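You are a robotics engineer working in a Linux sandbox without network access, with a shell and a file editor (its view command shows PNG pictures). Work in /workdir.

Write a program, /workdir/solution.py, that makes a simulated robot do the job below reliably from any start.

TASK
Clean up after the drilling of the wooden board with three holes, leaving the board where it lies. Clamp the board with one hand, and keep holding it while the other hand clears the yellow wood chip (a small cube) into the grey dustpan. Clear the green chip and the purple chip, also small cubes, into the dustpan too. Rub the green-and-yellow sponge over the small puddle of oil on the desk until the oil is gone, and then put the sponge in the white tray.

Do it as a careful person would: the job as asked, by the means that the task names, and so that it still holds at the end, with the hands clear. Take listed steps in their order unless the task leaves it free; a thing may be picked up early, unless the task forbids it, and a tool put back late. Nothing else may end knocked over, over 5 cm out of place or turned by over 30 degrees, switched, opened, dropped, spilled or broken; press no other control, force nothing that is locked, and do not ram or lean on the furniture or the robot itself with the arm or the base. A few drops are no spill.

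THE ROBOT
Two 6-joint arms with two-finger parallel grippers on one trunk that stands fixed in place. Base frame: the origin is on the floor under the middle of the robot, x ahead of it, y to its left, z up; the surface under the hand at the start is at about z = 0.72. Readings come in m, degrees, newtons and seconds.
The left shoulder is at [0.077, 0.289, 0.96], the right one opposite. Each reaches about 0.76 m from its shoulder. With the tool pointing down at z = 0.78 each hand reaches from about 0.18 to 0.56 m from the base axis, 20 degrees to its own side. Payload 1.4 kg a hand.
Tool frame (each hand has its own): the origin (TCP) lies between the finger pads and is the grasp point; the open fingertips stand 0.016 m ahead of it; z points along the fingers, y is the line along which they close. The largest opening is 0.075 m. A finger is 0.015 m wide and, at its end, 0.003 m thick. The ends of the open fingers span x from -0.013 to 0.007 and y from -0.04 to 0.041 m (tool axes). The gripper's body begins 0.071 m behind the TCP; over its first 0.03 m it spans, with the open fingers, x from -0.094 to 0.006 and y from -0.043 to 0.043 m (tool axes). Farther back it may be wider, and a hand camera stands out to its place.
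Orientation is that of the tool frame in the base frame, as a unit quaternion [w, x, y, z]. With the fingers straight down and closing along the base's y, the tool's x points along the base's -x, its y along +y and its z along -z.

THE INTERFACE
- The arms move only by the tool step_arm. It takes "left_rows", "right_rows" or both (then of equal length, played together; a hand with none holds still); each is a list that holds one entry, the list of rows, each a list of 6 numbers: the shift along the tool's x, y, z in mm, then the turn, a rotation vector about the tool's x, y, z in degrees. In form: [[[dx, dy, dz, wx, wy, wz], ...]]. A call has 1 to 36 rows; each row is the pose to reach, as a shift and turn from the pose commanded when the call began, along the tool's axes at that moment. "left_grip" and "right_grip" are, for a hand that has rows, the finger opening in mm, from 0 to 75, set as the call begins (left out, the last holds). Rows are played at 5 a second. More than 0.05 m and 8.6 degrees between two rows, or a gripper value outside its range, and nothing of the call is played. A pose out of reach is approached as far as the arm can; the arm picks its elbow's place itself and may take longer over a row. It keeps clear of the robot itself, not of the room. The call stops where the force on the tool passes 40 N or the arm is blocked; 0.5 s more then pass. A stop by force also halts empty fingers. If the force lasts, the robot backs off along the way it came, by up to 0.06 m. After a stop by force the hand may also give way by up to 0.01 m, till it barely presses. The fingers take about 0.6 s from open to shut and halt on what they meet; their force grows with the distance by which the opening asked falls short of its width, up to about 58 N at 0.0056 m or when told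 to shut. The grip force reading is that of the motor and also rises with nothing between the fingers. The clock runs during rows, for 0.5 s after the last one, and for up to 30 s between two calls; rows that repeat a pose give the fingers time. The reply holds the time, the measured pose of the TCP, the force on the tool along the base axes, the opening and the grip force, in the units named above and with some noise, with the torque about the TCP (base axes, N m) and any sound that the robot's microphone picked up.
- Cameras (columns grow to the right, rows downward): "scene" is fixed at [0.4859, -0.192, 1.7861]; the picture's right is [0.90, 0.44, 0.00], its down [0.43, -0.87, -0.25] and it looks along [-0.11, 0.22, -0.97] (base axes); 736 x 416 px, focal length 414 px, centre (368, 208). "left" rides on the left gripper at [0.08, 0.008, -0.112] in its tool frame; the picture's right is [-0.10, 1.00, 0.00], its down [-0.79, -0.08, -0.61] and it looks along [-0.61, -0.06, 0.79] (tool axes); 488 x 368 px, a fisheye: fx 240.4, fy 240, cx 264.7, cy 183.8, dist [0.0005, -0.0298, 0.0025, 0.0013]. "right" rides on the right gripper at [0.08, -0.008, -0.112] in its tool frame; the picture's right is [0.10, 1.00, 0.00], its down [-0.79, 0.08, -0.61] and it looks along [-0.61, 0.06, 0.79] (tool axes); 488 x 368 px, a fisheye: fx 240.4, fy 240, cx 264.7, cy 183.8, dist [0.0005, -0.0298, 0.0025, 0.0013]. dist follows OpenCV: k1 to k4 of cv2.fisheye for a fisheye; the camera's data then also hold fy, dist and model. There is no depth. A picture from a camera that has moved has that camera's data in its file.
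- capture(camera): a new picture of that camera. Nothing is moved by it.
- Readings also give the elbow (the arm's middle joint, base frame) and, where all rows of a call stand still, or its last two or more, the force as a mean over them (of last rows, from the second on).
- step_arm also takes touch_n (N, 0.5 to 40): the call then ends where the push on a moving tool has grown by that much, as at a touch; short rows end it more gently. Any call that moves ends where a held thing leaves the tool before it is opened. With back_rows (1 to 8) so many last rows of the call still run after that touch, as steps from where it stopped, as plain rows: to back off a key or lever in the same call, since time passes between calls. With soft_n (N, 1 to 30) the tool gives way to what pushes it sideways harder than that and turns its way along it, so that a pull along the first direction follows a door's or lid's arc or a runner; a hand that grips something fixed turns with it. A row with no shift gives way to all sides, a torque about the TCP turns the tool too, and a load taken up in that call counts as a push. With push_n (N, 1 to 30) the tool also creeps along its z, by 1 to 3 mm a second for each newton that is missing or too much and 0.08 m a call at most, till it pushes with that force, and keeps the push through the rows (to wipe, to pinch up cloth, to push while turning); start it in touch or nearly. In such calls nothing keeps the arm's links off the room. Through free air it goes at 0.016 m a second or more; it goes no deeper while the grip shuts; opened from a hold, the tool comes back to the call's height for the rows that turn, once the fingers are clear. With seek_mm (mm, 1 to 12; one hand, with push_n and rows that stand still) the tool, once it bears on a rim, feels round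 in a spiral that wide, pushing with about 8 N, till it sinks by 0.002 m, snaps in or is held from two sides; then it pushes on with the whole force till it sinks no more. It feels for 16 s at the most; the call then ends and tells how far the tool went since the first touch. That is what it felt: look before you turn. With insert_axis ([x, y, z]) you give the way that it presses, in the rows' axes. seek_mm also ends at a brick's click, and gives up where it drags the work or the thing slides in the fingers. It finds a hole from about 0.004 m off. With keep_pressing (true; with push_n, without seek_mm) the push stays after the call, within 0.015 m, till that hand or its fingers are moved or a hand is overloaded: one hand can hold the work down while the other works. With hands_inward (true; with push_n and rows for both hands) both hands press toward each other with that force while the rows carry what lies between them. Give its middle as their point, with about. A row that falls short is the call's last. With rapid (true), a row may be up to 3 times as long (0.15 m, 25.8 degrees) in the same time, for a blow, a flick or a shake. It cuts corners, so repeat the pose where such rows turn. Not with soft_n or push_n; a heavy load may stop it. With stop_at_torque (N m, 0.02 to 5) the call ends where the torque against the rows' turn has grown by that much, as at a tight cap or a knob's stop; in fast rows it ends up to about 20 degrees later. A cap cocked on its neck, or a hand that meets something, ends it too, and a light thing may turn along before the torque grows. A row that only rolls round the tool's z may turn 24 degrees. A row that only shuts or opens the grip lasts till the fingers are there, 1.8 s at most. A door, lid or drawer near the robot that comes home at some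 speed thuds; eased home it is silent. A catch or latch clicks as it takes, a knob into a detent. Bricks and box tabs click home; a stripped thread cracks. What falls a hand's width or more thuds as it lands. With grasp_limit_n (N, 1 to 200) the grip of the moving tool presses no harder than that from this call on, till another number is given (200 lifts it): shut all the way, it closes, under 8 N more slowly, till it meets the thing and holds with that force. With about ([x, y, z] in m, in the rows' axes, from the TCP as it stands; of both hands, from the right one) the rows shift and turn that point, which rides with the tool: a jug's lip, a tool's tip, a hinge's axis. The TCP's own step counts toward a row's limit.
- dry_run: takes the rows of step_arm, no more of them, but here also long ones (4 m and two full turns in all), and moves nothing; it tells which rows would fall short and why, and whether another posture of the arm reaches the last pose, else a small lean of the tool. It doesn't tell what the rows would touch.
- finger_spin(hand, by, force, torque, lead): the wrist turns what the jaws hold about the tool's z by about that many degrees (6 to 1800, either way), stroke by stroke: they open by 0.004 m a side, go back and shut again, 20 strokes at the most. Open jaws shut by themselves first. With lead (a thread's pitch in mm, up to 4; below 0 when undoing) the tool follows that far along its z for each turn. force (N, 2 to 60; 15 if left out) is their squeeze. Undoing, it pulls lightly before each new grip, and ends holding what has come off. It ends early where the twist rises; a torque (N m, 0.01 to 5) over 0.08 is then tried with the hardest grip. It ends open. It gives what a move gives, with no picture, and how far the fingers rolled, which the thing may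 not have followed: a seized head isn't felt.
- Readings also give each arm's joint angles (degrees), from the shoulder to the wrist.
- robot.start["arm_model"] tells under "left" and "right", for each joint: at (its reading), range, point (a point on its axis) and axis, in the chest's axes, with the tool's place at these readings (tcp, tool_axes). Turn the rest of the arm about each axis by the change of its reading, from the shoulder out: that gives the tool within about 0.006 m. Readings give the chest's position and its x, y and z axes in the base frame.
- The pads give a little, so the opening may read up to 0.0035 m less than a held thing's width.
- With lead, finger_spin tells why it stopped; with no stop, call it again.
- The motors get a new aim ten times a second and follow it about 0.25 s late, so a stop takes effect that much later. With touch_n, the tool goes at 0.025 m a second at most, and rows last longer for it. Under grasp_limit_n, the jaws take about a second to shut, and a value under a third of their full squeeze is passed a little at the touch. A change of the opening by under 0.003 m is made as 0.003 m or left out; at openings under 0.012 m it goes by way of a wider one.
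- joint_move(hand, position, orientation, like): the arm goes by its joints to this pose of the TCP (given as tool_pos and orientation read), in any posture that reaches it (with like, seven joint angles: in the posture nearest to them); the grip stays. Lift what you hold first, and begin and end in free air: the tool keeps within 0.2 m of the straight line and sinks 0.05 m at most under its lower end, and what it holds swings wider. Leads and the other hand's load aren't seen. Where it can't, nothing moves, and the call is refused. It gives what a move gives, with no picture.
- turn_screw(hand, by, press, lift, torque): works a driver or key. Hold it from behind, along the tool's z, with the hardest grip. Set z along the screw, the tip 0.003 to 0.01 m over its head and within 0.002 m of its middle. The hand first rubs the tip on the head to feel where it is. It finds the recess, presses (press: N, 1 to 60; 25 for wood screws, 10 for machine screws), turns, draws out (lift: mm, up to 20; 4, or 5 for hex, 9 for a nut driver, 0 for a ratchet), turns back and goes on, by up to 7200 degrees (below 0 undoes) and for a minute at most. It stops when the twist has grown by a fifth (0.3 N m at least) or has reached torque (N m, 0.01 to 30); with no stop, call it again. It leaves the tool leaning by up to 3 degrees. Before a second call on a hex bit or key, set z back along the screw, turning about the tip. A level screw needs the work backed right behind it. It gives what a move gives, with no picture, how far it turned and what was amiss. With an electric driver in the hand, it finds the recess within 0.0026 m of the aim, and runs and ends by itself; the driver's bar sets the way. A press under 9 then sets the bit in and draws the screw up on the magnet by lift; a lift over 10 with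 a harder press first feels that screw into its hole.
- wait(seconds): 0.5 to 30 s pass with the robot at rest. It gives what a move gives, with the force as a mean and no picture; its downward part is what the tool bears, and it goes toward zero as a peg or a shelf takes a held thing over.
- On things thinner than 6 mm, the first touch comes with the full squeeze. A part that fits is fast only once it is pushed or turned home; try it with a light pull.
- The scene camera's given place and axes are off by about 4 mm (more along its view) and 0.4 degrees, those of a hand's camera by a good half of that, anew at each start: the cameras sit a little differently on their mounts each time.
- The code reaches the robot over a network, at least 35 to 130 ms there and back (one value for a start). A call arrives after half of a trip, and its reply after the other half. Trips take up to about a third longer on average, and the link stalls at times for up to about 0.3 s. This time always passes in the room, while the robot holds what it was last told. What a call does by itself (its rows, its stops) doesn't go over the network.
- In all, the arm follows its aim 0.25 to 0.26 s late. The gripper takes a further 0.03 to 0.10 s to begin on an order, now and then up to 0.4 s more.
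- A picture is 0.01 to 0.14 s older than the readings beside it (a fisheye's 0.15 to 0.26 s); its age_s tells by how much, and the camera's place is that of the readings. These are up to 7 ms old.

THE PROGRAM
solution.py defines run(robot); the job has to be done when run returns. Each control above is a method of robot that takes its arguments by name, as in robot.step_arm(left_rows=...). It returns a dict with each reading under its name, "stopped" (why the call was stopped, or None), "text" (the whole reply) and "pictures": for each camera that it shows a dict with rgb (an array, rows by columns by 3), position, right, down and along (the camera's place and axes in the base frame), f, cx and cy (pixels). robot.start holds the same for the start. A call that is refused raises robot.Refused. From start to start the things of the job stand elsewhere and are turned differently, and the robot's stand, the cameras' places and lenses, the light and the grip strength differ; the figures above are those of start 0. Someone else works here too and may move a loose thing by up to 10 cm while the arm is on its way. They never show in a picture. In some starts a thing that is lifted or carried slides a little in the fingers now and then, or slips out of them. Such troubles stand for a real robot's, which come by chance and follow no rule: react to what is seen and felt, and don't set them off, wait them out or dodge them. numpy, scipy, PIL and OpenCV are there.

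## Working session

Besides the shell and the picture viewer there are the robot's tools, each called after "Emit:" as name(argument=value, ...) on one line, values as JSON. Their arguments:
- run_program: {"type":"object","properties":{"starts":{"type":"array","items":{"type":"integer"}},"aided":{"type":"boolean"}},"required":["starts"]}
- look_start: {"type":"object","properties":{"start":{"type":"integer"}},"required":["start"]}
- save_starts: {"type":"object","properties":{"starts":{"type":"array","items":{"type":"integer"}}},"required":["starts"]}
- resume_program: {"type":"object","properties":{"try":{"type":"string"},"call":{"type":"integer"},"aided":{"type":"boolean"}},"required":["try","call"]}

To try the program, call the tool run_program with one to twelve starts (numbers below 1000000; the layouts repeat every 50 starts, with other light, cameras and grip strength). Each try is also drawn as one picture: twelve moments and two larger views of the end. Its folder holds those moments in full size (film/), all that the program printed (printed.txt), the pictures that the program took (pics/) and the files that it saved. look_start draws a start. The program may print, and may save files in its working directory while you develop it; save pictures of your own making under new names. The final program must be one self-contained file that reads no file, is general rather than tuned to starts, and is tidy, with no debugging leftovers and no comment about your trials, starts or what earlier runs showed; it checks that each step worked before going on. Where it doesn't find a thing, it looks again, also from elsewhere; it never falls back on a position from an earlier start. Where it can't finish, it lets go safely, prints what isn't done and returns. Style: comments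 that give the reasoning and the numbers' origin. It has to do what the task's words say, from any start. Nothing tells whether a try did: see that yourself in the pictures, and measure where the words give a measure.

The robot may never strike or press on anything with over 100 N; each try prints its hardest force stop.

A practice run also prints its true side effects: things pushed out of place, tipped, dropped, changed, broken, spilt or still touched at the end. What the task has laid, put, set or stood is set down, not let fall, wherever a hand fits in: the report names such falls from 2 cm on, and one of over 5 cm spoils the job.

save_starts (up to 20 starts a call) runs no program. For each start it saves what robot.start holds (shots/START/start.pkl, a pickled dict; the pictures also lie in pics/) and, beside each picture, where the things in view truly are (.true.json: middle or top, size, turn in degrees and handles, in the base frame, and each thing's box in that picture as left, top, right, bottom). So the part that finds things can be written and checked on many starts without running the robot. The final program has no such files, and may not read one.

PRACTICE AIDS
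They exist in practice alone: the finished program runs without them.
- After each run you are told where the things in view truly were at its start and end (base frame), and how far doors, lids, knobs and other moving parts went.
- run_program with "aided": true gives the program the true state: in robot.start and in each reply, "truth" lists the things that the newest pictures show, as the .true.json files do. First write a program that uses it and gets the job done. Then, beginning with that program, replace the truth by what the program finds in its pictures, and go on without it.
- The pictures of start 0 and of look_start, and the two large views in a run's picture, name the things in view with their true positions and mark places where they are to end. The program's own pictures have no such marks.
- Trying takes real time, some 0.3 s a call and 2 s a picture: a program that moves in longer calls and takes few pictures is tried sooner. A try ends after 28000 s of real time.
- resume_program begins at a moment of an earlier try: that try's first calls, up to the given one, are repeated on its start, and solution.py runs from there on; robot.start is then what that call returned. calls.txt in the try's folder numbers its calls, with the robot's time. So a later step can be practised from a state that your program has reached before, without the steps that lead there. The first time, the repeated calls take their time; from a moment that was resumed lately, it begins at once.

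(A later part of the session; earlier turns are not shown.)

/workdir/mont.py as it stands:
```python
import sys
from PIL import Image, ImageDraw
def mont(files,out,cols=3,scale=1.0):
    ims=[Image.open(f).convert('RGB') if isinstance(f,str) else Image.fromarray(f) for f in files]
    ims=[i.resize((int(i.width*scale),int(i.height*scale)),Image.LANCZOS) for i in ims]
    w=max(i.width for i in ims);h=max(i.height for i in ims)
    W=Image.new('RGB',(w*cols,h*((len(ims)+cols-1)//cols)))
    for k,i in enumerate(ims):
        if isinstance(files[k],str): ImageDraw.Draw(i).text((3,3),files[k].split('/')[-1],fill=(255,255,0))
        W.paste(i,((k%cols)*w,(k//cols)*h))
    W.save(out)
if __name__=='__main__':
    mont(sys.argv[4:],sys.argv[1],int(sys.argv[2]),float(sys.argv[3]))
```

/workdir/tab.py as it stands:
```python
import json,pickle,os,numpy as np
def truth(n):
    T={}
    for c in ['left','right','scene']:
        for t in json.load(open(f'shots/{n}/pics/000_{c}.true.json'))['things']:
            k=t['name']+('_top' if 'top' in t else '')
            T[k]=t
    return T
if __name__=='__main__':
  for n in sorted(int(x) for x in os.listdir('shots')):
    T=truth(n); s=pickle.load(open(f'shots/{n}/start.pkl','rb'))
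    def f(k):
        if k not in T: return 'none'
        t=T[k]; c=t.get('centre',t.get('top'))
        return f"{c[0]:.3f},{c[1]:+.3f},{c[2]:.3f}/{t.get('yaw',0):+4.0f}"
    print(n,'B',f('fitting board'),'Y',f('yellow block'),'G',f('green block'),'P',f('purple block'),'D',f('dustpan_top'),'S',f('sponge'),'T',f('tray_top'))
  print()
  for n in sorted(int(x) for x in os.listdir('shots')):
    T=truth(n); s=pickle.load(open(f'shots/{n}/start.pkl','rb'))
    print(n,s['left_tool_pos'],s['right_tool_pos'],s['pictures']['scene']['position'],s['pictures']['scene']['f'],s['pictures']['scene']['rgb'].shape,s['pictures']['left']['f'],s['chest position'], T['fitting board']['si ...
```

```bash
cd /workdir && sed -n 291,560p src/f_job.py; cat src/z_dev.py; cat mock.py
```

```text
        # If the second look fails twice at this stance, the view is to blame, and the first one has to do.
        T = self.sight(arm, name, stance, again=True, needed=sum(alike([stance], T)[0] for T in self.tried) < 2)
        arm.hover = shifted(T, stance.way)
        arm.settle(shifted(T, 0.5 * stance.way), 0.004)
        arm.settle(T)
        if apart(arm.at, T)[0] > 0.007:       # half of the room that the open fingers leave on either side
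            raise Setback(f"the {arm.hand} hand doesn't get to the {name}")

    def clamp(self, arm, stance):
        """Takes hold of the board. If the other hand has it, that one lets go only afterwards, room permitting."""
        other = self.other(arm)
        if not (arm.clamp and arm.clamp.T is stance.T):
            self.unclamp(arm)
            if gaps(other.balls()[None], stance.balls[None])[0, 0] < GUARD + 0.01:
                self.unclamp(other)
            self.approach(arm, "board", stance)
            above = arm.at
            if stance.shut:
                arm.grip(0, 20)
                missed = not arm.holds() or abs(arm.opening - stance.shut) > 0.006
            else:
                arm.bear_down(9)
                missed = apart(above, arm.at)[0] > 0.015         # beside the wood, it would sink by 25 mm or more
            if missed:
                raise Setback(f"the {arm.hand} hand has missed the board")
            arm.clamp, arm.seat = stance, arm.at
        self.unclamp(other)
        self.realign()

    def unclamp(self, arm):
        if arm.clamp:
            arm.grip(arm.spread)
            arm.clamp = None
            self.park(arm)

    def check_grips(self):
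        reply = self.robot.wait(seconds=0.5)
        for arm in self.arms:
            arm.read(reply)
            if (arm.load or arm.clamp) and not arm.holds():
                raise Setback(f"the {arm.hand} hand has lost the {arm.load or 'board'}")

    def take(self, arm, name, stance):
        self.approach(arm, name, stance)
        self.check_grips()
        arm.grip(stance.shut, 30)
        if name in CHIPS and 0.033 < arm.opening < 0.0405:       # neither by two faces (30 mm) nor by two edges (42 mm)
            raise Setback(f"the {name} chip sits askew in the {arm.hand} hand")
        arm.load, arm.hold = name, hold_of(name, self.things.pop(name), stance.T)
        if not arm.holds():
            raise Setback(f"the {arm.hand} hand has missed the {name}")
        arm.back_away()

    def draw_near(self, arm, name, stance, shift):
        """Slides a far chip over the desk. Lifted in so slight a grip, it might fall."""
        self.approach(arm, name, stance)
        arm.grip(0, 20)
        arm.follow(line(arm.at, shifted(arm.at, shift), 0.006))
        arm.hover = shifted(arm.at, HOVER * UP)
        arm.grip(arm.spread)
        del self.things[name]

    def put(self, arm, spots):
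        """Sets the load down at the best of the spots, and looks where it lies."""
        name = arm.load
        stance = self.placing(arm, name, arm.hold, spots, self.other(arm).balls())
        if stance.cost == np.inf:
            raise Setback(f"the {arm.hand} hand has no way to set the {name} down")
        self.tried.append(stance.T)
        at = stance.T @ arm.hold
        height = surface(self.things, name, at[:2, 3])
        T, doubt = stance.T, 0.008
        if height == DESK:                    # nothing to steer by, and the height is the less sure
            self.travel(arm, hover_of(stance))
            doubt = 0.02
        elif height == DESK + TRAY_FLOOR:
            self.travel(arm, self.beside(arm, stance))
            T = self.sight(arm, "tray", stance)
            self.travel(arm, shifted(T, stance.way))
            self.sight(arm, "tray", stance, again=True, needed=False)          # to tell if it has been moved meanwhile
        else:
            self.travel(arm, hover_of(stance))
            T = self.sight(arm, "pan", stance)
        arm.hover = shifted(T, stance.way)
        arm.settle(arm.hover, 0.004)
        arm.settle(shifted(T, doubt * UP), 0.004)
        arm.press(round(2 * doubt / 0.003) + 4)
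        self.check_grips()
        arm.grip(arm.spread if height == DESK else stance.opening)
        arm.load, self.things[name] = None, np.r_[at[:2, 3], height, np.arctan2(at[1, 0], at[0, 0])]
        if height == DESK:
            self.set_down.append(name)
        arm.back_away()
        found = arm.view().find(name, self.things, self.things[name])
        there = found and np.linalg.norm(found[0][:2] - self.things[name][:2]) < 0.035
        if name not in self.survey() and not there:
            del self.things[name]
            self.locate(name)

    # ------------------------------------------------------------ wiping

    def wipe_stance(self, arm, middle):
        stance = self.placing(arm, "sponge", arm.hold, wipe_spots(middle, self.boxes()), self.other(arm).balls())
        if stance.cost == np.inf:
            raise Setback(f"the {arm.hand} hand has no way to get the sponge to the oil")
        return stance

    def oil_left(self, arm, stance):
        """The points of oil that the hand sees where the puddle was, and the area of their patches."""
        self.travel(arm, self.beside(arm, stance))
        view = arm.view()
        near = 0.07                           # the puddle's own 35 mm, the hand's error and what a stroke smears
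        patches = [patch for patch in view.oil(self.things) if np.linalg.norm(patch.mean(0) - self.puddle) < near]
        points = np.vstack(patches + [view.drops(self.things)])
        return points[np.linalg.norm(points - self.puddle, axis=1) < near], sum(map(cv2.contourArea, patches))

    def rub(self, arm, stance, error, aside):
        """Lets the sponge sink onto the desk by a light push, then rubs at that height: under a lasting
        push it would sink to the fingertips and drag. The hand reads off by error; aside is where to rub."""
        T = shifted(stance.T, [*error, 0])
        self.travel(arm, shifted(T, stance.way))
        arm.hover = shifted(T, stance.way)
        arm.settle(shifted(T, 0.008 * UP), 0.004)
        arm.press(10)
        at = stance.T @ arm.hold
        shifts = strokes(np.arctan2(at[1, 0], at[0, 0]), carried(stance.T, arm.tool_balls()), self.boxes(), aside)
        arm.follow(shifted(arm.at, shifts))
        arm.back_away()

    # ------------------------------------------------------------ the steps

    def clear(self, name):
        """Brings a chip into the pan, the yellow one with the board held. Drawing it near and a relay take a round each."""
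        def goals(arm, shut):
            return [self.chip_spots(arm, name)]

        for _ in range(4):
            self.locate("pan", name, *["board"] * (name == "yellow"))
            if self.lies_in(name, "pan"):
                return
            arm = self.carrier(name)
            if arm is None and name == "yellow":
                # A pinch holds the board best; pressing on it leaves the other hand more room.
                arm, _, partner = self.choose(name, "pan", goals, ((clamps, 0), (presses, max(5 - 2 * self.setbacks, 0))))
                self.clamp(self.other(arm), partner)
                pick = self.plan(arm, name, goals)[1]            # anew, for the clamp as it has turned out
                if pick is None:
                    raise Setback("the hand on the board is in the way")
                self.take(arm, name, pick)
            elif arm is None:
                arm, pick, _ = self.choose(name, "pan", goals)
                shift = slide(arm.hand, self.things[name], pick, self.boxes(name))
                if shift is not None:
                    self.draw_near(arm, name, pick, shift)
                    continue
                self.take(arm, name, pick)
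            elif name == "yellow" and not self.other(arm).clamp:
                self.put(arm, self.relay_spots(arm, name, arm))          # the board has got away: begin again
                continue
            self.put(arm, self.chip_spots(arm, name))
        if not self.lies_in(name, "pan"):
            raise Setback(f"the {name} chip isn't in the pan")

    def sponge_in_hand(self):
        """The arm that holds the sponge across its width, after taking it if need be."""
        for _ in range(3):
            self.locate("sponge", "tray")
            arm = self.carrier("sponge")
            if arm is None:
                arm, pick, _ = self.choose("sponge", "tray", self.sponge_spots)
                self.take(arm, "sponge", pick)
            if arm.opening > (ACROSS + BY_CORNER) / 2:
                return arm
            self.put(arm, *self.sponge_spots(arm, BY_CORNER))
        raise Setback("the sponge can't be taken across its width")

    def wipe(self):
        """Rubs where the hand's camera shows oil until it shows none."""
        if self.wiped:
            return
        self.locate("oil")
        arm = self.sponge_in_hand()
        stance = self.wipe_stance(arm, self.puddle)
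        error = np.zeros(2)
        for _ in range(5):
            points, area = self.oil_left(arm, stance)
            if self.rubs and len(points) == 0 or self.rubs >= 4 and area < 0.00002:      # then it's a mark in the wood
                self.wiped = True
                return
            off = (points.min(0) + points.max(0)) / 2 - self.puddle if len(points) else error
            if not self.rubs:                 # the whole puddle is the landmark that tells the hand's error
                error = off = off if area > PUDDLE else error
            self.rub(arm, stance, error, off - error)
            self.rubs += 1
        raise Setback("the oil doesn't come off")

    def stow_sponge(self):
        self.locate("sponge", "tray")
        if not self.lies_in("sponge", "tray"):
            self.put(self.sponge_in_hand(), tray_spots(self.things["tray"]))
        if not self.lies_in("sponge", "tray"):
            raise Setback("the sponge isn't in the tray")

    def free_hands(self):
        """Sets down whatever is still carried, lets go of the board and parks."""
        for arm in self.arms:
            if arm.load:
                self.put(arm, self.relay_spots(arm, arm.load, arm))
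        for arm in self.arms:
            self.unclamp(arm)
            self.park(arm)

    def recover(self):
        """After a setback: empty fingers open, the hands back away, and the desk is looked at anew."""
        reply = self.robot.wait(seconds=0.5)
        for arm in self.arms:
            arm.read(reply)
            if not ((arm.load or arm.clamp) and arm.holds()):
                arm.load = arm.clamp = None
                if arm.hover is not None:
                    arm.grip(arm.spread)
            if not arm.clamp:
                arm.back_away()
        self.survey()

    def attempt(self, step, *args):
        for self.setbacks in range(TRIES):
            try:
                if self.setbacks:
                    self.recover()
                return step(*args)
            except (Setback, self.robot.Refused) as why:
                print("Setback:", why)

    def undone(self):
        left = [f"the {name} chip isn't in the dustpan" for name in CHIPS if not self.lies_in(name, "pan")]
        return left + ["the oil isn't wiped up"] * (not self.wiped) + ["the sponge isn't in the tray"] * (not self.lies_in("sponge", "tray"))

    def run(self):
        self.attempt(self.survey)
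        for _ in range(2):                    # the second round mends what the last look shows to be amiss
            for name in CHIPS:
                self.attempt(self.clear, name)
                self.attempt(self.free_hands)
            for step in (self.wipe, self.stow_sponge, self.free_hands):
                self.attempt(step)
            if not self.undone():
                print("The job is done.")
                return
        print("Not done:", "; ".join(self.undone()) + ".")


def run(robot):
    Job(robot).run()


# ---- DEV ONLY: logging wrappers
import time as _time
_LOG = open("log.txt", "w", buffering=1)
_print = print


def note(*a):
    _print(*a, file=_LOG)


def print(*a):
    _print(*a)
    note("##", *a)


def _pl(p):
    return "(%.3f %.3f %.3f %.0f)" % (*p[:3], np.degrees(p[3]))


def _desc(T):
    R = T[:3, :3]; y = R[:, 1]; h = np.degrees(np.arctan2(-y[0], y[1])); M = turn(2, -np.radians(h)) @ R
    return "%s h%+.0f l%.0f c%.0f" % (T[:3, 3].round(3), h, np.degrees(np.arctan2(M[0, 2], -M[2, 2])), np.degrees(np.arcsin(y[2])))


class _Robot:
    def __init__(self, robot):
        self.r, self.start, self.Refused, self.n, self.last = robot, robot.start, robot.Refused, 0, robot.start

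    def __getattr__(self, name):
        def call(**k):
            self.n += 1
            out = getattr(self.r, name)(**k)
            if name != "capture":
                self.last = out
            else:
                note(f"  [{self.n}] capture {k['camera']}")
            return out
        return call


def _wrap(cls, name, after=None, before=None):
    f = getattr(cls, name)

    def g(self, *a, **k):
        if before:
            before(self, *a, **k)
        t = _time.process_time()
        out = f(self, *a, **k)
        self._dt = _time.process_time() - t
        if after:
            after(self, out, *a, **k)
        return out
    setattr(cls, name, g)


def _line(arm, n, e, out, o=()):
    r, h = arm.robot.last, arm.hand
    note(f"  [{arm.robot.n}] {r['clock']:.1f} {h[0]} n{n} at {np.round(arm.at[:3, 3], 3)} {e} "
         f"F {np.round(r[h + '_wrist_force'], 0)} o {arm.opening * 1000:.1f} g {arm.squeeze} {[k for k in o if k != 'insert_axis'] or ''} {(out or '')[:60]}")
    if "out of reach" in r["text"] or out and "left the tool" not in out:
        note("TEXT", " | ".join(l for l in r["text"].split("\n") if "reach" in l or "stop" in l or h + "_joint" in l or "sound" in l)[:400])
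    for l in r["text"].split("\n"):
        if "sound" in l or "heard" in l:
            note("SOUND", l)


def _play(arm, out, poses, opening, gain):
    _line(arm, len(poses), f"e {((arm.at - poses[-1])[:3, 3] * 1000).round(1)} {apart(arm.at, poses[-1])[1]:.1f}", out)


def _step(arm, out, rows, opening=None, **o):
    if o:
        _line(arm, len(rows), "", out, o)


def _find(view, out, name, things, expected=None, least=0):
    if view.tool is not None:
        if out is None:
            note("sight", name, "NONE", getattr(view, "_share", None))
        elif expected is not None:
            d = out[0] - expected; per = SYMMETRY[name]
            note("sight", name, (d[:3] * 1000).round(1), "%.1f" % ((np.degrees(d[3]) + per / 2) % per - per / 2), "dz %.1f" % ((out[1] @ inv(view.T) @ view.tool - view.tool)[2, 3] * 1000),
                 "tilt", np.degrees(rotvec(out[1][:3, :3] @ view.T[:3, :3].T)).round(1)[:2], "share %.2f" % view._share)


_wrap(Arm, "play", _play)
_wrap(Arm, "step", _step)
_wrap(Arm, "bear_down", lambda arm, out, f: _line(arm, 0, "BEAR lead %s" % np.degrees(arm.lead).round(1), None))
_wrap(Job, "draw_near", None, lambda j, arm, name, st, shift: note("draw", name, shift.round(3)))
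_wrap(View, "fit", lambda v, out, *a: setattr(v, "_share", out[0]))
_wrap(View, "find", _find)
_wrap(Job, "survey", lambda j, out: note("survey", " ".join(k[:3] + _pl(v) for k, v in j.things.items()), "unseen", set(THINGS) - set(out), "oil", j.puddle, "clutter", len(j.clutter)))
_wrap(Job, "plan", lambda j, out, arm, name, *a: note("plan", arm.hand, name, "%.1f" % out[0], "%.1fs" % j._dt, out[1] and ("pick %.1f %s" % (out[1].cost, _desc(out[1].T))),
      out[2] and "partner %.1f %s gap %.0f" % (out[2].cost, _desc(out[2].T), 1000 * gaps(out[1].balls[None], out[2].balls[None])[0, 0])))
_route = route


def route(*a):
    t = _time.process_time()
    out = _route(*a)
    if len(a) == 7 and (out is None or _time.process_time() - t > 1):
        note("route", a[0], a[6], out and len(out), "%.1fs" % (_time.process_time() - t))
    return out


_wrap(Job, "approach", lambda j, out, arm, name, st: note("arrived", name))
_wrap(Job, "put", None, lambda j, arm, spots: note("put", arm.hand, arm.load))
_wrap(Job, "oil_left", lambda j, out, *a: note("oil", len(out[0]), "area %.0f" % (out[1] * 1e6), len(out[0]) and ((out[0].min(0) - j.puddle).round(3), (out[0].max(0) - j.puddle).round(3))))


def run(robot):
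    Job(_Robot(robot)).run()
"""Kinematic dry run of the job's logic on the saved layouts."""
import sys,os,io
for f in ('a_base','b_arm','c_vis','d_plan','e_act','f_job'): exec(open(f'src/{f}.py').read())
exec(open('dev.py').read())
def _desc(T):
    R = T[:3, :3]; y = R[:, 1]; h = np.degrees(np.arctan2(-y[0], y[1])); M = turn(2, -np.radians(h)) @ R
    return "h%+.0f l%.0f" % (h, np.degrees(np.arctan2(M[0, 2], -M[2, 2]))) + (" c%.0f" % np.degrees(np.arcsin(y[2])) if abs(y[2]) > .05 else "")
class Fake:
    class Refused(Exception): pass
    def __init__(s,n):
        s.start=pickle.load(open(f'shots/{n}/start.pkl','rb'));s.T={h:read_pose(s.start,h) for h in SIDE};s.A=dict(s.T);s.o={h:.075 for h in SIDE};s.g={h:0 for h in SIDE};s.t=0;s.calls=0
    def reply(s):
        r={'stopped':None}
        for h in SIDE:
            x,y,z,w=Rotation.from_matrix(s.T[h][:3,:3]).as_quat();r.update({h+'_tool_pos':s.T[h][:3,3],h+'_orientation':[w,x,y,z],h+'_opening':s.o[h],h+'_finger_force':s.g[h]})
        return r
    def wait(s,seconds): return s.reply()
    def capture(s,camera): return {'pictures':s.start['pictures']}
    def step_arm(s,**k):
        s.calls+=1
        if k.get('keep_pressing'): s.notes.append('PRESS')
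        for h in SIDE:
            if h+'_rows' in k:
                rows=np.array(k[h+'_rows'][0]);P=s.A[h]@pose(rows[:,:3]/1000,Rotation.from_rotvec(np.radians(rows[:,3:])).as_matrix());s.t+=len(P)/5+.5
                for A,B in zip([s.A[h]]+list(P),P):
                    d,a=apart(A,B)
                    if d>.05 or a>8.6: raise s.Refused(f'row {d} {a}')
                if slack(joints(h,P)).min()<-2: s.notes.append(f'reach{slack(joints(h,P)).min():.0f}')
                q=joints(h,s.T[h])
                for B,a in zip(P,joints(h,P)): d=friction(h,B);q=np.clip(q,a-d,a+d)
                s.A[h]=P[-1]
                if sys._getframe(3).f_code.co_name=='bear_down': s.notes.append('PRESS')
                elif rows.any(): s.T[h]=frames(h,q)[3]
                if h+'_grip' in k:
                    g=k[h+'_grip']/1000;s.o[h]=g if g or k.get('grasp_limit_n',200)>100 else s.width;s.g[h]=10 if k.get('grasp_limit_n',200)<100 else 0
        return s.reply()
class MJob(Job):
    def spot(s,view,name,hidden=False):
        if name=='oil':
            if not Job.spot(s,view,name): s.puddle=apply(placed(s.truth["tray"]*[1,1,1,0]),[0,.2,0])[:2]
            return True
        if name not in s.things: s.things[name]=s.truth[name]
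        return True
    def survey(s):
        out=Job.survey(s)
        if not hasattr(s,'first'):
            s.first=View(s.robot.start['pictures']['scene'],s.b0);th=dict(s.things)
            for k in th:
                f=s.first.find(k,th,th[k])
                if f: th[k]=f[0]
            s.cl=s.first.clutter(th);s.puddle=None;keep=s.things;s.things=th;s.spot(s.first,'oil');s.things=keep
        s.scene,s.clutter=s.first,s.cl
        if CLEAN: s.scene.bare=lambda th,v=s.scene:View.bare(v,th)
        return out
    def sight(s,arm,name,stance,again=False,needed=True):
        s.robot.width=stance.shut or .03
        return stance.T
    def draw_near(s,arm,name,st,sh):
        s.truth[name]=s.truth[name]+[*sh[:2],0,0];s.robot.notes.append(f"DRAW {1000*np.linalg.norm(sh):.0f}")
        Job.draw_near(s,arm,name,st,sh)
    def put(s,arm,spots):
        nm=arm.load;Job.put(s,arm,spots)
        if s.things[nm][2]==DESK: s.robot.notes.append(f"@{s.things[nm][:2].round(2)}")
    def oil_left(s,arm,stance):
        s.travel(arm,s.beside(arm,stance));s.n=getattr(s,'n',0)+1
        return (np.array([s.puddle]),.001) if s.n==1 else (np.zeros((0,2)),0)
    def plan(s,arm,name,goals,partners=None):
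        t=time.time();o=Job.plan(s,arm,name,goals,partners)
        if partners is not None or name!='yellow': s.robot.notes.append(f"{arm.hand[0]}:{name[:3]} {o[0]:.1f}"+(f" {_desc(o[1].T)} s{1000*spare(joints(arm.hand,o[1].T)):.0f}" if o[0]>3 and o[1] else '')+(f" gap{1000*gaps(o[1].balls[None],o[2].balls[None])[0,0]:.0f}" if partners and o[1] else '')+(f' {time.time()-t:.0f}s' if time.time()-t>8 else ''))
        return o
CLEAN=False
_route=route
def route(*a):
    t=time.time();o=_route(*a)
    if len(a)==7 and (o is None or time.time()-t>3): r.notes.append(f"route{a[6][0]}{'!' if o is None else ''} {time.time()-t:.0f}s")
    return o
if __name__=='__main__':
  _p=print
  for n in [int(a) for a in sys.argv[1:]] or range(50):
    r=Fake(n);r.notes=[];j=MJob(r);j.truth=true_things(n);j.b0=np.vstack([a.balls() for a in j.arms]);t=time.time()
    print=lambda *a:r.notes.append(' '.join(map(str,a))[:70])
    j.run()
    _p(n,' | '.join(r.notes).replace('The job is done.','ok'),j.set_down or '',f'{time.time()-t:.0f}s',flush=True)
```

```bash
cd /workdir && cat src/c_vis.py
```

```text
# ---------------------------------------------------------------- the things' shapes
# All in the thing's own frame (origin under its middle), measured in the cameras' pictures.

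CHIPS = ("yellow", "green", "purple")
CHIP = 0.03                                   # edge of a chip
BOARD = (0.064, 0.2, 0.026)
SPONGE = (0.09, 0.06, 0.032)
PAN_FLOOR, TRAY_FLOOR = 0.005, 0.004
SQUARE_HOLE, ROUND_HOLE, OBLONG_HOLE = -0.07, -0.014, 0.054    # along the board; all 0.034 wide


def corners(x, y, z0, z1):
    return grid((-x / 2, x / 2), (-y / 2, y / 2), (z0, z1)).T


def rounded(x, y, r, z):
    a = np.radians([0, 45, 90])
    quarter = np.c_[x / 2 - r + r * np.cos(a), y / 2 - r + r * np.sin(a), [z] * 3]
    return np.vstack([quarter * [i, j, 1] for i in (1, -1) for j in (1, -1)])


def ring(points):
    return np.stack([points, np.roll(points, -1, 0)], 1)


def board_rims():
    """The rims of the holes, and for each piece of rim the middle of its hole. The square one comes last."""
    a = np.radians(np.arange(0, 360, 30))
    square = np.array([[-1, -1, 0], [1, -1, 0], [1, 1, 0], [-1, 1, 0]])
    circle = 0.0174 * np.c_[np.cos(a), np.sin(a), 0 * a]
    middles = np.array([[0, y, BOARD[2]] for y in [OBLONG_HOLE] * 4 + [ROUND_HOLE] * 12 + [SQUARE_HOLE] * 4])
    return np.vstack([ring(square * [0.017, 0.032, 0]), ring(circle), ring(square * 0.017)]) + middles[:, None], middles


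RIMS = board_rims()
HULL = {name: corners(CHIP, CHIP, 0, CHIP) for name in CHIPS}
HULL["board"] = corners(BOARD[0], BOARD[1], 0, BOARD[2])
HULL["sponge"] = np.vstack([rounded(0.092, 0.062, 0.007, z) for z in (0.026, 0.032)])   # its green layer
HULL["tray"] = rounded(0.169, 0.119, 0.015, 0.032)               # its rim; the walls mirror the wood
HULL["pan"] = np.array([[x, y, z] for y in (-0.121, 0.121)       # the lip is at +x, the handle at -x
                        for x, z in ((-0.082, 0), (-0.08, 0.051), (0, 0.043), (0.132, 0.002))])
# The point that a thing's patch of colour is centred on, and that patch's area from above.
PATCH = {name: ((0, 0, CHIP / 2), 0.0011) for name in CHIPS}
PATCH.update(board=((0, OBLONG_HOLE, BOARD[2]), 0.0021), sponge=((0, 0, 0.03), 0.0057),
             tray=((0, 0, 0.02), 0.018), pan=((0, 0, 0.01), 0.038))
SYMMETRY = dict({name: 90 for name in CHIPS}, board=360, pan=360, sponge=180, tray=180)
# The mix of red, green and blue that is higher inside a thing's outline than on the desk.
CONTRAST = dict(yellow=(0.2, 0.85, -1), green=(-1, 0, 0), purple=(0, -1, 0), sponge=(-1, 0, 0),
                tray=(-0.7, 0, 0.7), pan=(-1, 0, 0.2), board=(0, -1, 0))
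WORK_AREA = np.array([[0.12, -0.5], [0.92, 0.5]])              # about what the two arms reach


def outline(name, place, eye, covered=True):
    """A thing's edges as seen from eye, in its own frame, and for each a point on its inner side."""
    if name == "board":                       # wood on wood: only the holes stand out, unless a chip covers one
        return [part[:-4] if covered else part for part in RIMS]
    V = HULL[name]
    d = V - apply(inv(placed(place)), eye)
    z = d.mean(0) / np.linalg.norm(d.mean(0))
    across = np.linalg.svd(z[None])[2][1:]
    flat = d @ across.T / np.maximum(d @ z, 1e-3)[:, None]
    order = cv2.convexHull(flat.astype(np.float32), returnPoints=False)[:, 0]
    return ring(V[order]), np.tile(V.mean(0), (len(order), 1))


def surface(things, name, xy):
    """Height of what the named thing rests on at xy."""
    for base, low, high, top in (("board", (-0.032, -0.1), (0.032, 0.1), BOARD[2]),
                                 ("pan", (-0.08, -0.12), (0.1, 0.12), PAN_FLOOR),
                                 ("tray", (-0.073, -0.048), (0.073, 0.048), TRAY_FLOOR)):
        if name not in ("board", "pan", "tray") and base in things:
            p = apply(inv(placed(things[base])), [xy[0], xy[1], 0])[:2]
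            if within(p, (low, high)):
                return DESK + top
    return DESK


# ---------------------------------------------------------------- seeing

def sample(image, uv):
    uv = np.asarray(uv, np.float32)
    flat = uv.reshape(len(uv), -1, 2)
    out = cv2.remap(image, flat, None, cv2.INTER_LINEAR, borderMode=cv2.BORDER_REPLICATE)
    return out.reshape(uv.shape[:-1] + image.shape[2:])


def contours(mask, least):
    """The outlines of those patches that are at least so many pixels thick."""
    mask = cv2.morphologyEx(mask.astype(np.uint8), cv2.MORPH_OPEN, np.ones((least, least), np.uint8))
    return cv2.findContours(mask, cv2.RETR_EXTERNAL, cv2.CHAIN_APPROX_NONE)[0]


def within(points, bounds):
    return np.all(points > bounds[0]) and np.all(points < bounds[1])


def camera_pose(picture):
    u, _, vt = np.linalg.svd(np.stack([picture["right"], picture["down"], picture["along"]], 1))
    return pose(picture["position"], u @ vt)


class View:
    """One picture. Colours are taken relative to the desk's, which undoes light and colour cast."""

    def __init__(self, picture, arms=(), bias=0.0, mount=None, opening=0.0):
        self.rgb = np.asarray(picture["rgb"])
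        self.T = shifted(camera_pose(picture), bias)
        self.f = np.array([picture["f"], picture.get("fy", picture["f"])], float)
        self.c = np.array([picture["cx"], picture["cy"]], float)
        self.k = np.array(picture["dist"], float) if picture.get("model") == "fisheye" else None
        self.tool = None if mount is None else self.T @ inv(mount)
        self.doubt = 10 if mount is None else 54                 # px; a hand is off by up to 6 degrees and 25 mm
        self.covered = True                   # whether the yellow chip may lie on the board's square hole
        image = cv2.GaussianBlur(self.rgb.astype(np.float32), (0, 0), 0.8) + 2
        self.open = np.zeros(image.shape[:2], np.float32)        # 1 where the desk can be seen
        self.open[3:-3, 3:-3] = 1
        for *middle, radius in arms:
            ahead = apply(inv(self.T), middle)[2]
            if ahead > 2 * radius:
                cv2.circle(self.open, self.project(middle).round().astype(int), int(self.f[0] * (radius + 0.006) / ahead), 0, -1)
        if mount is not None:
            self.open[self.own_hand(mount, opening) > 0] = 0
            v, u = np.indices(self.open.shape)
            self.open[np.hypot(u - self.c[0], v - self.c[1]) > 1.04 * self.f[0]] = 0      # beyond the lens's circle
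        r, g, b = np.moveaxis(image, -1, 0)
        wood = (self.open > 0) & (g > 70) & (r > 1.35 * b) & (r < 3.5 * b) & (r > 0.9 * g) & (r < 1.5 * g)
        self.image = image / np.median(image[wood] if wood.any() else image[self.open > 0], 0)
        logs = np.log(self.image + 0.02)
        self.light = logs[..., 1]
        self.red, self.blue = logs[..., 0] - self.light, logs[..., 2] - self.light
        self.tint = self.blue + 1.2 * self.red                   # low on oil, but not in shade, which also reddens
        self.pale = self.blue > 0.2 + 0.35 * np.clip(self.light, 0, 0.35)     # more so than the desk's sheen

    def correct(self, shift, swing):
        """Takes over the hand's error as a look from nearby has shown it."""
        true = pose(self.tool[:3, 3] + shift, swing @ self.tool[:3, :3])
        self.T, self.tool, self.doubt = true @ inv(self.tool) @ self.T, true, 24

    def project(self, points, T=None):
        T = self.T if T is None else T
        X = (np.asarray(points, float) - T[:3, 3]) @ T[:3, :3]
        if self.k is None:
            return X[..., :2] / X[..., 2:] * self.f + self.c
        r = np.maximum(np.hypot(X[..., 0], X[..., 1]), 1e-9)
        angle = np.minimum(np.arctan2(r, X[..., 2]), 1.8)        # the lens model folds back farther out
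        return X[..., :2] * (angle * self.stretch(angle) / r)[..., None] * self.f + self.c

    def stretch(self, angle):
        return np.polyval(np.r_[self.k[::-1], 1], angle ** 2)

    def on_plane(self, uv, z):
        """Where the rays of these pixels meet the level z (far off, for rays that don't)."""
        m = (np.asarray(uv, float) - self.c) / self.f
        ahead = np.ones_like(m[..., :1])
        if self.k is not None:
            angle = bent = np.maximum(np.linalg.norm(m, axis=-1, keepdims=True), 1e-9)
            for _ in range(8):
                angle = bent / self.stretch(angle)
            m, ahead = m * np.sin(angle) / bent, np.cos(angle)
        d = np.concatenate([m, ahead], -1) @ self.T[:3, :3].T
        return self.T[:3, 3] + d * (z - self.T[2, 3]) / np.minimum(d[..., 2:], -1e-3)

    def own_hand(self, mount, opening):
        """The pixels that the camera's own gripper covers."""
        finger = np.array([[0.008, 0, 0.017], [-0.012, 0, 0.017], [0.008, 0.004, 0.017], [0.008, 0.025, -0.055],
                           [0.008, 0.025, -0.066], [0.008, 0, -0.066], [-0.094, 0, -0.06]]) + [0, opening / 2, 0]
        body = grid((0.009, -0.094), (-0.055, 0.055), (-0.062, -0.2)).T
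        mask = np.zeros(self.rgb.shape[:2], np.uint8)
        for V in (finger, finger * [1, -1, 1], body):
            dense = np.linspace(V[:, None], V[None], 5).reshape(-1, 3)
            cv2.fillConvexPoly(mask, cv2.convexHull(self.project(dense, mount).round().astype(np.int32)), 1)
        return cv2.dilate(mask, np.ones((9, 9), np.uint8))

    def colour(self, name):
        """The pixels that have the thing's colour. The limits lie about halfway to the desk's."""
        light, red, blue = self.light, self.red, self.blue
        if name == "purple":
            return (red > 0.45) & (blue > 0.6) & (light + red > -1.7)
        if name in ("green", "sponge"):
            return (red < -0.5) & (light > -1.9)
        if name == "yellow":                  # in the shade, lit by the desk, wood is nearly as yellow
            return (blue < -0.8 + np.clip(1.75 * light, -0.7, 0)) & (np.abs(red - 0.1) < 0.22) & (light > -1.3)
        if name == "board":                   # a hole: wood, darker than all within a hole's width
            width = int(0.05 * self.f[0] / (self.T[2, 3] - DESK)) | 1
            around = cv2.morphologyEx(light, cv2.MORPH_CLOSE, cv2.getStructuringElement(cv2.MORPH_ELLIPSE, (width, width)))
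            return (light < around - 0.2) & (blue < 0.15) & (red > 0)
        return self.pale & (red < 0) & (light > -0.9)            # the pan's and the tray's grey

    def patches(self, name):
        """Middles of the patches of colour that are about the thing's size."""
        anchor, area = PATCH[name]
        found = []
        for contour in contours(self.colour(name) * self.open, 3):
            points = self.on_plane(contour[:, 0], DESK + anchor[2])
            m = cv2.moments((points[:, :2] * 1000).astype(np.float32))
            if 0.2 < m["m00"] * 1e-6 / area < (4 if name in CHIPS else 2):
                xy = np.array([m["m10"], m["m01"]]) / m["m00"] / 1000
                if within(xy, WORK_AREA):
                    found.append(self.project([xy[0], xy[1], DESK + anchor[2]]))
        return found

    def edge_samples(self, name, place, T=None):
        """Points along the outline: in the thing's frame, in the picture, and their outward normals."""
        T = self.T if T is None else T
        at = placed(place)
        edges, inner = outline(name, place, T[:3, 3], self.covered)
        ends = self.project(apply(at, edges), T)
        counts = np.clip(np.linalg.norm(ends[:, 1] - ends[:, 0], axis=1) / 3, 1, 12).astype(int)
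        k = np.repeat(np.arange(len(edges)), counts)
        along = edges[k, 1] - edges[k, 0]
        P = edges[k, 0] + np.concatenate([0.1 + 0.8 * (np.arange(n) + 0.5) / n for n in counts])[:, None] * along
        uv = self.project(apply(at, P), T)
        t = self.project(apply(at, P + 0.01 * along), T) - uv
        N = np.c_[t[:, 1], -t[:, 0]] / np.maximum(np.linalg.norm(t, axis=1, keepdims=True), 1e-9)
        inward = self.project(apply(at, P + 0.01 * (inner[k] - P)), T) - uv
        return P, uv, N * -np.sign((inward * N).sum(1))[:, None]

    def match(self, name, guesses, span):
        """Slides the outline of each guessed place by up to span pixels; gives the best score, place and shift."""
        if name == "board":
            inside = -np.clip(self.light, -1.2, 0.4) / 0.25
        elif name == "pan":                   # grey, or the black of its lip and shaded walls
            inside = self.pale | (self.light < -1.1)
        else:
            inside = self.colour(name)
        blur = 1.0 if self.tool is None else 1.8                 # a hand's unknown tilt distorts the outline
        inside = cv2.GaussianBlur(inside.astype(np.float32), (0, 0), blur)
        steps = np.linspace(-span, span, 2 * int(np.ceil(span / 2)) + 1)
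        shifts = grid(steps, steps).T[:, None]
        best = (-1.0, None, None)
        for place in guesses:
            at = placed(place)
            _, uv, N = self.edge_samples(name, place)
            seen = sample(self.open, uv + shifts)
            step = np.clip(sample(inside, uv - 2.5 * blur * N + shifts) - sample(inside, uv + 2.5 * blur * N + shifts), -0.3, 1)
            score = (step * seen).sum(1) / np.maximum(seen.sum(1), 0.4 * len(uv))
            if name == "pan":                 # its outline is nearly square: the black lip tells the front
                lip, floor = (sample(self.light, self.project(apply(at, grid([x], (-0.08, -0.04, 0, 0.04, 0.08), [0.004]).T)) + shifts)
                              for x in (0.11, 0.06))
                score = 0.7 * score + 0.3 * np.clip(floor - lip, 0, 1).mean(1)
            score -= 0.04 * np.linalg.norm(shifts[:, 0], axis=1) / span      # no sliding along a half-hidden outline
            i = score.argmax()
            if score[i] > best[0]:
                best = (score[i], place, shifts[i, 0])
        return best

    def edges_near(self, name, place, T, reach):
        """For each point of the outline the sharpest step of colour within reach pixels across it."""
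        P, uv, N = self.edge_samples(name, place, T)
        steps = np.arange(-reach - 1, reach + 1.01, 0.5)
        profile = sample(self.image, uv[:, None] + steps[:, None] * N[:, None]) @ np.array(CONTRAST[name])
        drop, at = profile[:, :-4] - profile[:, 4:], steps[2:-2]
        i = np.clip((drop * np.exp(-0.5 * (at / reach) ** 2)).argmax(1), 1, len(at) - 2)
        a, b, c = (drop[np.arange(len(drop)), i + j] for j in (-1, 0, 1))
        offset = at[i] + 0.5 * np.clip(0.5 * (a - c) / np.minimum(a - 2 * b + c, -1e-6), -1, 1)
        seen = sample(self.open, uv) > 0.99
        return P, uv + offset[:, None] * N, N, seen * np.clip((b - 0.03) / 0.07, 0, 1), seen

    def fit(self, name, place, shift):
        """Fits the thing's place to its edges. A hand's true height and tilt differ from the readings
        by some mm and degrees, so they are fitted too. Gives the share of the outline that fits,
        the place, and the true pose of the camera."""
        pivot = (self.T if self.tool is None else self.tool)[:3, 3]
        spread = np.r_[0.05, 0.05, 0.5, (0.009, 0.045, 0.045) if self.tool is not None else (1e-6,) * 3]

        def unpack(x):
            R = Rotation.from_rotvec([x[4], x[5], 0]).as_matrix()
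            camera = pose(pivot + R @ (self.T[:3, 3] - pivot) + x[3] * UP, R @ self.T[:3, :3])
            return place + [x[0], x[1], 0, x[2]], camera

        def miss(x):
            at, camera = unpack(x)
            return ((self.project(apply(placed(at), P), camera) - uv) * N).sum(1)

        def solve(x, weight, outlier):
            for _ in range(3):
                r = miss(x)
                J = np.stack([(miss(x + e) - r) / 1e-5 for e in np.eye(6) * 1e-5], 1)
                w = weight / (1 + (r / outlier) ** 2) ** 2 / 1.5 ** 2              # edges are good to 1.5 px
                x = x - np.linalg.solve(J.T @ (J * w[:, None]) + np.diag(spread ** -2.0), J.T @ (w * r) + x / spread ** 2)
            return x

        P, uv, N = self.edge_samples(name, place)
        uv = uv + shift
        x = solve(np.zeros(6), 0.1 * sample(self.open, uv) + 0.01, np.inf)         # first the outline as it was matched
        for reach in (10, 8, 6, 4, 2.5, 2.5) if self.tool is not None else (3, 2.5, 2):
            P, uv, N, weight, seen = self.edges_near(name, *unpack(x), reach)
            x = solve(x, weight, 0.35 * reach)
        share = (weight * (np.abs(miss(x)) < 1.3)).sum() / max(seen.sum(), 0.4 * len(seen))
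        return (share, *unpack(x))

    def find(self, name, things, expected=None, least=0.0):
        """Looks for a thing: all over the picture, or round the place where it is expected.
        Gives its place and the camera's true pose, or None. A find rates 2.5 at best, and has to rate least."""
        anchor = np.array(PATCH[name][0])
        self.covered = "yellow" not in things or things["yellow"][2] == DESK + BOARD[2]
        found = []

        def judge(score, place, shift, trust=0.0):
            if score > 0.45:
                share, place, camera = self.fit(name, place, shift)
                # A hand may see a thing beside what it is known to lie on.
                afloat = abs(place[2] - surface(things, name, place[:2])) > 0.01 and not (trust and self.tool is not None)
                # A corner of the sponge has the colours of two of the chips.
                on_sponge = name in CHIPS and "sponge" in things and np.all(np.abs(apply(inv(placed(things["sponge"])), place[:3])) < (0.05, 0.035, 1))
                if share > 0.45 and not afloat and not on_sponge:
                    in_view = sample(self.open, self.edge_samples(name, place, camera)[1]).mean()
                    found.append((score + share + 0.5 * in_view + trust, place, camera))

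        if expected is not None:
            judge(*self.match(name, [expected + [0, 0, 0, a] for a in np.radians([-8, -4, 0, 4, 8])], self.doubt), trust=0.25)
        if not found or found[0][0] < 2:
            for uv in self.patches(name):
                z = surface(things, name, self.on_plane(uv, DESK + BOARD[2] + anchor[2]))
                if z != DESK + BOARD[2]:
                    z = surface(things, name, self.on_plane(uv, DESK + anchor[2]))
                middle = self.on_plane(uv, z + anchor[2])
                yaws = np.radians(np.arange(0, SYMMETRY[name], 6))
                guesses = [np.r_[middle - turn(2, yaw) @ anchor, yaw] for yaw in yaws]
                span = {"pan": 0.04, "tray": 0.025}.get(name, 0.012) * self.f[0] / np.linalg.norm(middle - self.T[:3, 3])
                judge(*self.match(name, guesses, span))
        rating, *best = max(found, key=lambda entry: entry[0], default=[-1])
        return best if rating >= least else None

    def bare(self, things):
        """The pixels of the desk that neither an arm nor a known thing covers."""
        parts = contours((self.wood() & (self.light > -0.5)) * self.open, 7)      # the floor is brown too, but darker
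        largest = max(map(cv2.contourArea, parts), default=0)
        mask = np.ones(self.open.shape, np.uint8)
        if largest:
            cv2.fillConvexPoly(mask, cv2.convexHull(np.vstack([c for c in parts if cv2.contourArea(c) > largest / 10])), 0)
        for name, place in things.items():
            for V in [HULL[name]] + [corners(sx, sy, 0, top) + [x, y, 0] for x, y, sx, sy, top in BOXES[name]]:
                V = apply(placed(place), V + 0.007 * np.sign(V - V.mean(0)))
                cv2.fillConvexPoly(mask, cv2.convexHull(self.project(V).round().astype(np.int32)), 1)
        return (self.open > 0) & (mask == 0)

    def wood(self):
        return (np.abs(self.red - 0.08) < 0.25) & (self.blue > -0.8) & ~self.pale & (self.light > -1)

    def on_desk(self, contour):
        return self.on_plane(contour[:, 0], DESK)[:, :2].astype(np.float32)

    def oil(self, things):
        """The outlines of the patches of oil, the largest first. Oil takes a third of the blue out
        of the wood's colour, with a sharp rim, whereas the light that yellow things throw on it
        fades softly. A glare, which may cover all but that rim, counts where oil is beside it."""
        bare = self.bare(things)
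        size = 0.05 * self.f[0] / (self.T[2, 3] - DESK)
        desk = bare & self.wood()
        wet = np.zeros_like(desk)
        for _ in range(2):                    # compared with the dry wood round about
            dry = (desk & ~wet).astype(np.float32)
            light, tint = (values - cv2.GaussianBlur(values * dry, (0, 0), size) / (cv2.GaussianBlur(dry, (0, 0), size) + 1e-6)
                           for values in (self.light, self.tint))
            oily = desk & (tint < -0.17) & (np.abs(light) < 0.3)
            near = cv2.distanceTransform(1 - oily.astype(np.uint8), cv2.DIST_L2, 3) < 0.7 * size
            glare = bare & near & (self.blue > 0.2) & (light > 0.05) & (light + tint > 0.22)
            wet = oily | glare
        rim = cv2.morphologyEx(self.tint - light * glare, cv2.MORPH_GRADIENT, np.ones((5, 5)))
        found = []
        for contour in contours(cv2.morphologyEx(wet.astype(np.uint8), cv2.MORPH_CLOSE, np.ones((4, 4))), 3):
            u, v = contour[:, 0].T
            points = self.on_desk(contour)
            if np.percentile(rim[v, u], 35) > 0.18 and oily[v, u].mean() > 0.15 and within(points, WORK_AREA):
                found.append(points)
        return sorted(found, key=cv2.contourArea, reverse=True)

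    def drops(self, things):
        """The points of oil that are too small for an outline, yellow or glinting. A drop of 2 mm
        changes the tint by 0.27; the camera's grain changes it by 0.15 at most."""
        block = np.ones((11, 11), np.uint8)
        wood = cv2.morphologyEx(self.wood().astype(np.uint8), cv2.MORPH_CLOSE, block)
        desk = cv2.erode(wood & self.bare(things), block) > 0
        change = np.maximum(*(cv2.morphologyEx(self.tint, way, block) for way in (cv2.MORPH_BLACKHAT, cv2.MORPH_TOPHAT)))
        v, u = np.nonzero(desk & (change > 0.2))
        return self.on_plane(np.c_[u, v], DESK)[:, :2]

    def clutter(self, things):
        """Boxes round whatever else shows on the desk that is neither wood nor shade. Heights can't
        be seen from above, so a thing is taken to be as high as it is wide, up to 0.06 m."""
        foreign = self.pale | (np.abs(self.red - 0.08) > 0.3) | (self.blue < -1.1) | (self.light < -1.5)
        known = np.array([place[:2] for place in things.values()]).reshape(-1, 2)
        boxes = []
        for contour in contours(self.bare(things) & foreign, 4):
            points = self.on_desk(contour)
            (x, y), size, yaw = cv2.minAreaRect(points)
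            covers = np.abs((known - (x, y)) @ turn(2, np.radians(yaw))[:2, :2]) < np.array(size) / 2 + 0.02
            if any(within(p, WORK_AREA) for p in points) and not covers.all(1).any():
                boxes.append((x, y, np.radians(yaw), size[0] / 2, size[1] / 2, DESK + min(*size, 0.06)))
        return np.reshape(boxes, (-1, 6))
```

```bash
cd /workdir && export OMP_NUM_THREADS=1 OPENBLAS_NUM_THREADS=1 && cat dev.py ed.py | head -80; python mock.py 15 9 2
```

```text
import pickle,glob,json,time
from tab import truth
from mont import mont
np.set_printoptions(precision=3,suppress=True,linewidth=170)
def true_things(n):
    T=truth(n%50);o={}
    for k,t in (('yellow','yellow block'),('green','green block'),('purple','purple block'),('board','fitting board')):
        o[k]=np.array(T[t]['centre'][:2]+[T[t]['foot_top_z'][0],np.radians(T[t]['yaw'])])
    for k,t in (('tray','tray_top'),('pan','dustpan_top')): o[k]=np.array(T[t]['top'][:2]+[DESK,np.radians(T[t]['yaw'])])
    c=np.array(T['sponge']['corners'])[:,:2];e=max((c[1]-c[0]+c[2]-c[3],c[2]-c[1]+c[3]-c[0]),key=np.linalg.norm)
    o['sponge']=np.array(T['sponge']['centre'][:2]+[DESK,np.arctan2(e[1],e[0])])
    return o
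def draw(view,T,things,s=1):
    im=cv2.resize(view.rgb,None,fx=s,fy=s,interpolation=cv2.INTER_CUBIC)
    for n,p in things.items():
        E,_=outline(n,p,T[:3,3])
        for a,b in E:
            P=a+np.linspace(0,1,max(2,int(np.linalg.norm(b-a)/0.005)))[:,None]*(b-a)
            for u in view.project(apply(placed(p),P),T): cv2.circle(im,tuple(int(round(v)) for v in (u+0.5)*s-0.5),0 if s<2 else 1,(255,0,0),-1)
    return im
def loadpic(f):
    from PIL import Image
    p=json.load(open(f[:-4]+'.json')); p={k:(np.array(v) if isinstance(v,list) else v) for k,v in p.items()}; p['rgb']=np.array(Image.open(f).convert('RGB')); return p
def read_pose(r,hand):
    w,x,y,z=r[hand+'_orientation']; return pose(r[hand+'_tool_pos'],Rotation.from_quat([x,y,z,w]).as_matrix())
def sub(f,a,b):
    f='/workdir/src/'+{'a':'a_base','b':'b_arm','c':'c_vis','d':'d_plan','e':'e_act','f':'f_job'}[f]+'.py'
    s=open(f).read(); assert s.count(a)==1,(f,a,s.count(a)); open(f,'w').write(s.replace(a,b))
def block(f,a,b,new):
    f='/workdir/src/'+{'a':'a_base','b':'b_arm','c':'c_vis','d':'d_plan','e':'e_act','f':'f_job'}[f]+'.py'
    s=open(f).read(); assert s.count(a)==1,(a,s.count(a)); i=s.index(a); j=s.index(b,i+1) if b else len(s); open(f,'w').write(s[:i]+new+s[j:])
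15 l:yel 0.8 gap57 | l:gre 0.6 | l:pur 0.7 | r:spo inf | l:spo inf | Setback: no hand has a way to take the sponge to the tray | r:spo inf | l:spo inf | Setback: no hand has a way to take the sponge to the tray | r:spo inf | l:spo inf | Setback: no hand has a way to take the sponge to the tray | r:spo inf | l:spo inf | Setback: no hand has a way to take the sponge to the tray | r:spo inf | l:spo inf | Setback: no hand has a way to take the sponge to the tray | r:spo inf | l:spo inf | Setback: no hand has a way to take the sponge to the tray | r:spo inf | l:spo inf | Setback: no hand has a way to take the sponge to the tray | r:spo inf | l:spo inf | Setback: no hand has a way to take the sponge to the tray | r:spo inf | l:spo inf | Setback: no hand has a way to take the sponge to the tray | r:spo inf | l:spo inf | Setback: no hand has a way to take the sponge to the tray | r:spo inf | l:spo inf | Setback: no hand has a way to take the sponge to the tray | r:spo inf | l:spo inf | Setback: no hand has a way to take the sponge to the tray | r:spo inf | l:spo inf | Setback: no hand has a way to take the sponge to the tray | r:spo inf | l:spo inf | Setback: no hand has a way to take the sponge to the tray | r:spo inf | l:spo inf | Setback: no hand has a way to take the sponge to the tray | r:spo inf | l:spo inf | Setback: no hand has a way to take the sponge to the tray | r:spo inf | l:spo inf | Setback: no hand has a way to take the sponge to the tray | r:spo inf | l:spo inf | Setback: no hand has a way to take the sponge to the tray | r:spo inf | l:spo inf | Setback: no hand has a way to take the sponge to the tray | r:spo inf | l:spo inf | Setback: no hand has a way to take the sponge to the tray | r:spo inf | l:spo inf | Setback: no hand has a way to take the sponge to the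 tray | r:spo inf | l:spo inf | Setback: no hand has a way to take the sponge to the tray | r:spo inf | l:spo inf | Setback: no hand has a way to take the sponge to the tray | r:spo inf | l:spo inf | Setback: no hand has a way to take the sponge to the tray | r:spo inf | l:spo inf | Setback: no hand has a way to take the sponge to the tray | r:spo inf | l:spo inf | Setback: no hand has a way to take the sponge to the tray | r:spo inf | l:spo inf | Setback: no hand has a way to take the sponge to the tray | r:spo inf | l:spo inf | Setback: no hand has a way to take the sponge to the tray | r:spo inf | l:spo inf | Setback: no hand has a way to take the sponge to the tray | r:spo inf | l:spo inf | Setback: no hand has a way to take the sponge to the tray | r:spo inf | l:spo inf | Setback: no hand has a way to take the sponge to the tray | r:spo inf | l:spo inf | Setback: no hand has a way to take the sponge to the tray | Not done: the oil isn't wiped up; the sponge isn't in the tray.  8s
9 l:yel 0.8 gap56 | l:gre 0.6 | l:pur 2.1 | r:spo 4.4 h+47 l20 s66 | l:spo inf | ok  3s
2 l:yel 8.5 h+2 l60 s26 gap18 | l:gre 0.7 | l:pur 4.2 h-30 l45 s18 | r:pur 2.4 | @[ 0.3  -0.18] | l:pur 1.1 | r:spo 1.2 | ok ['purple'] 7s
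```

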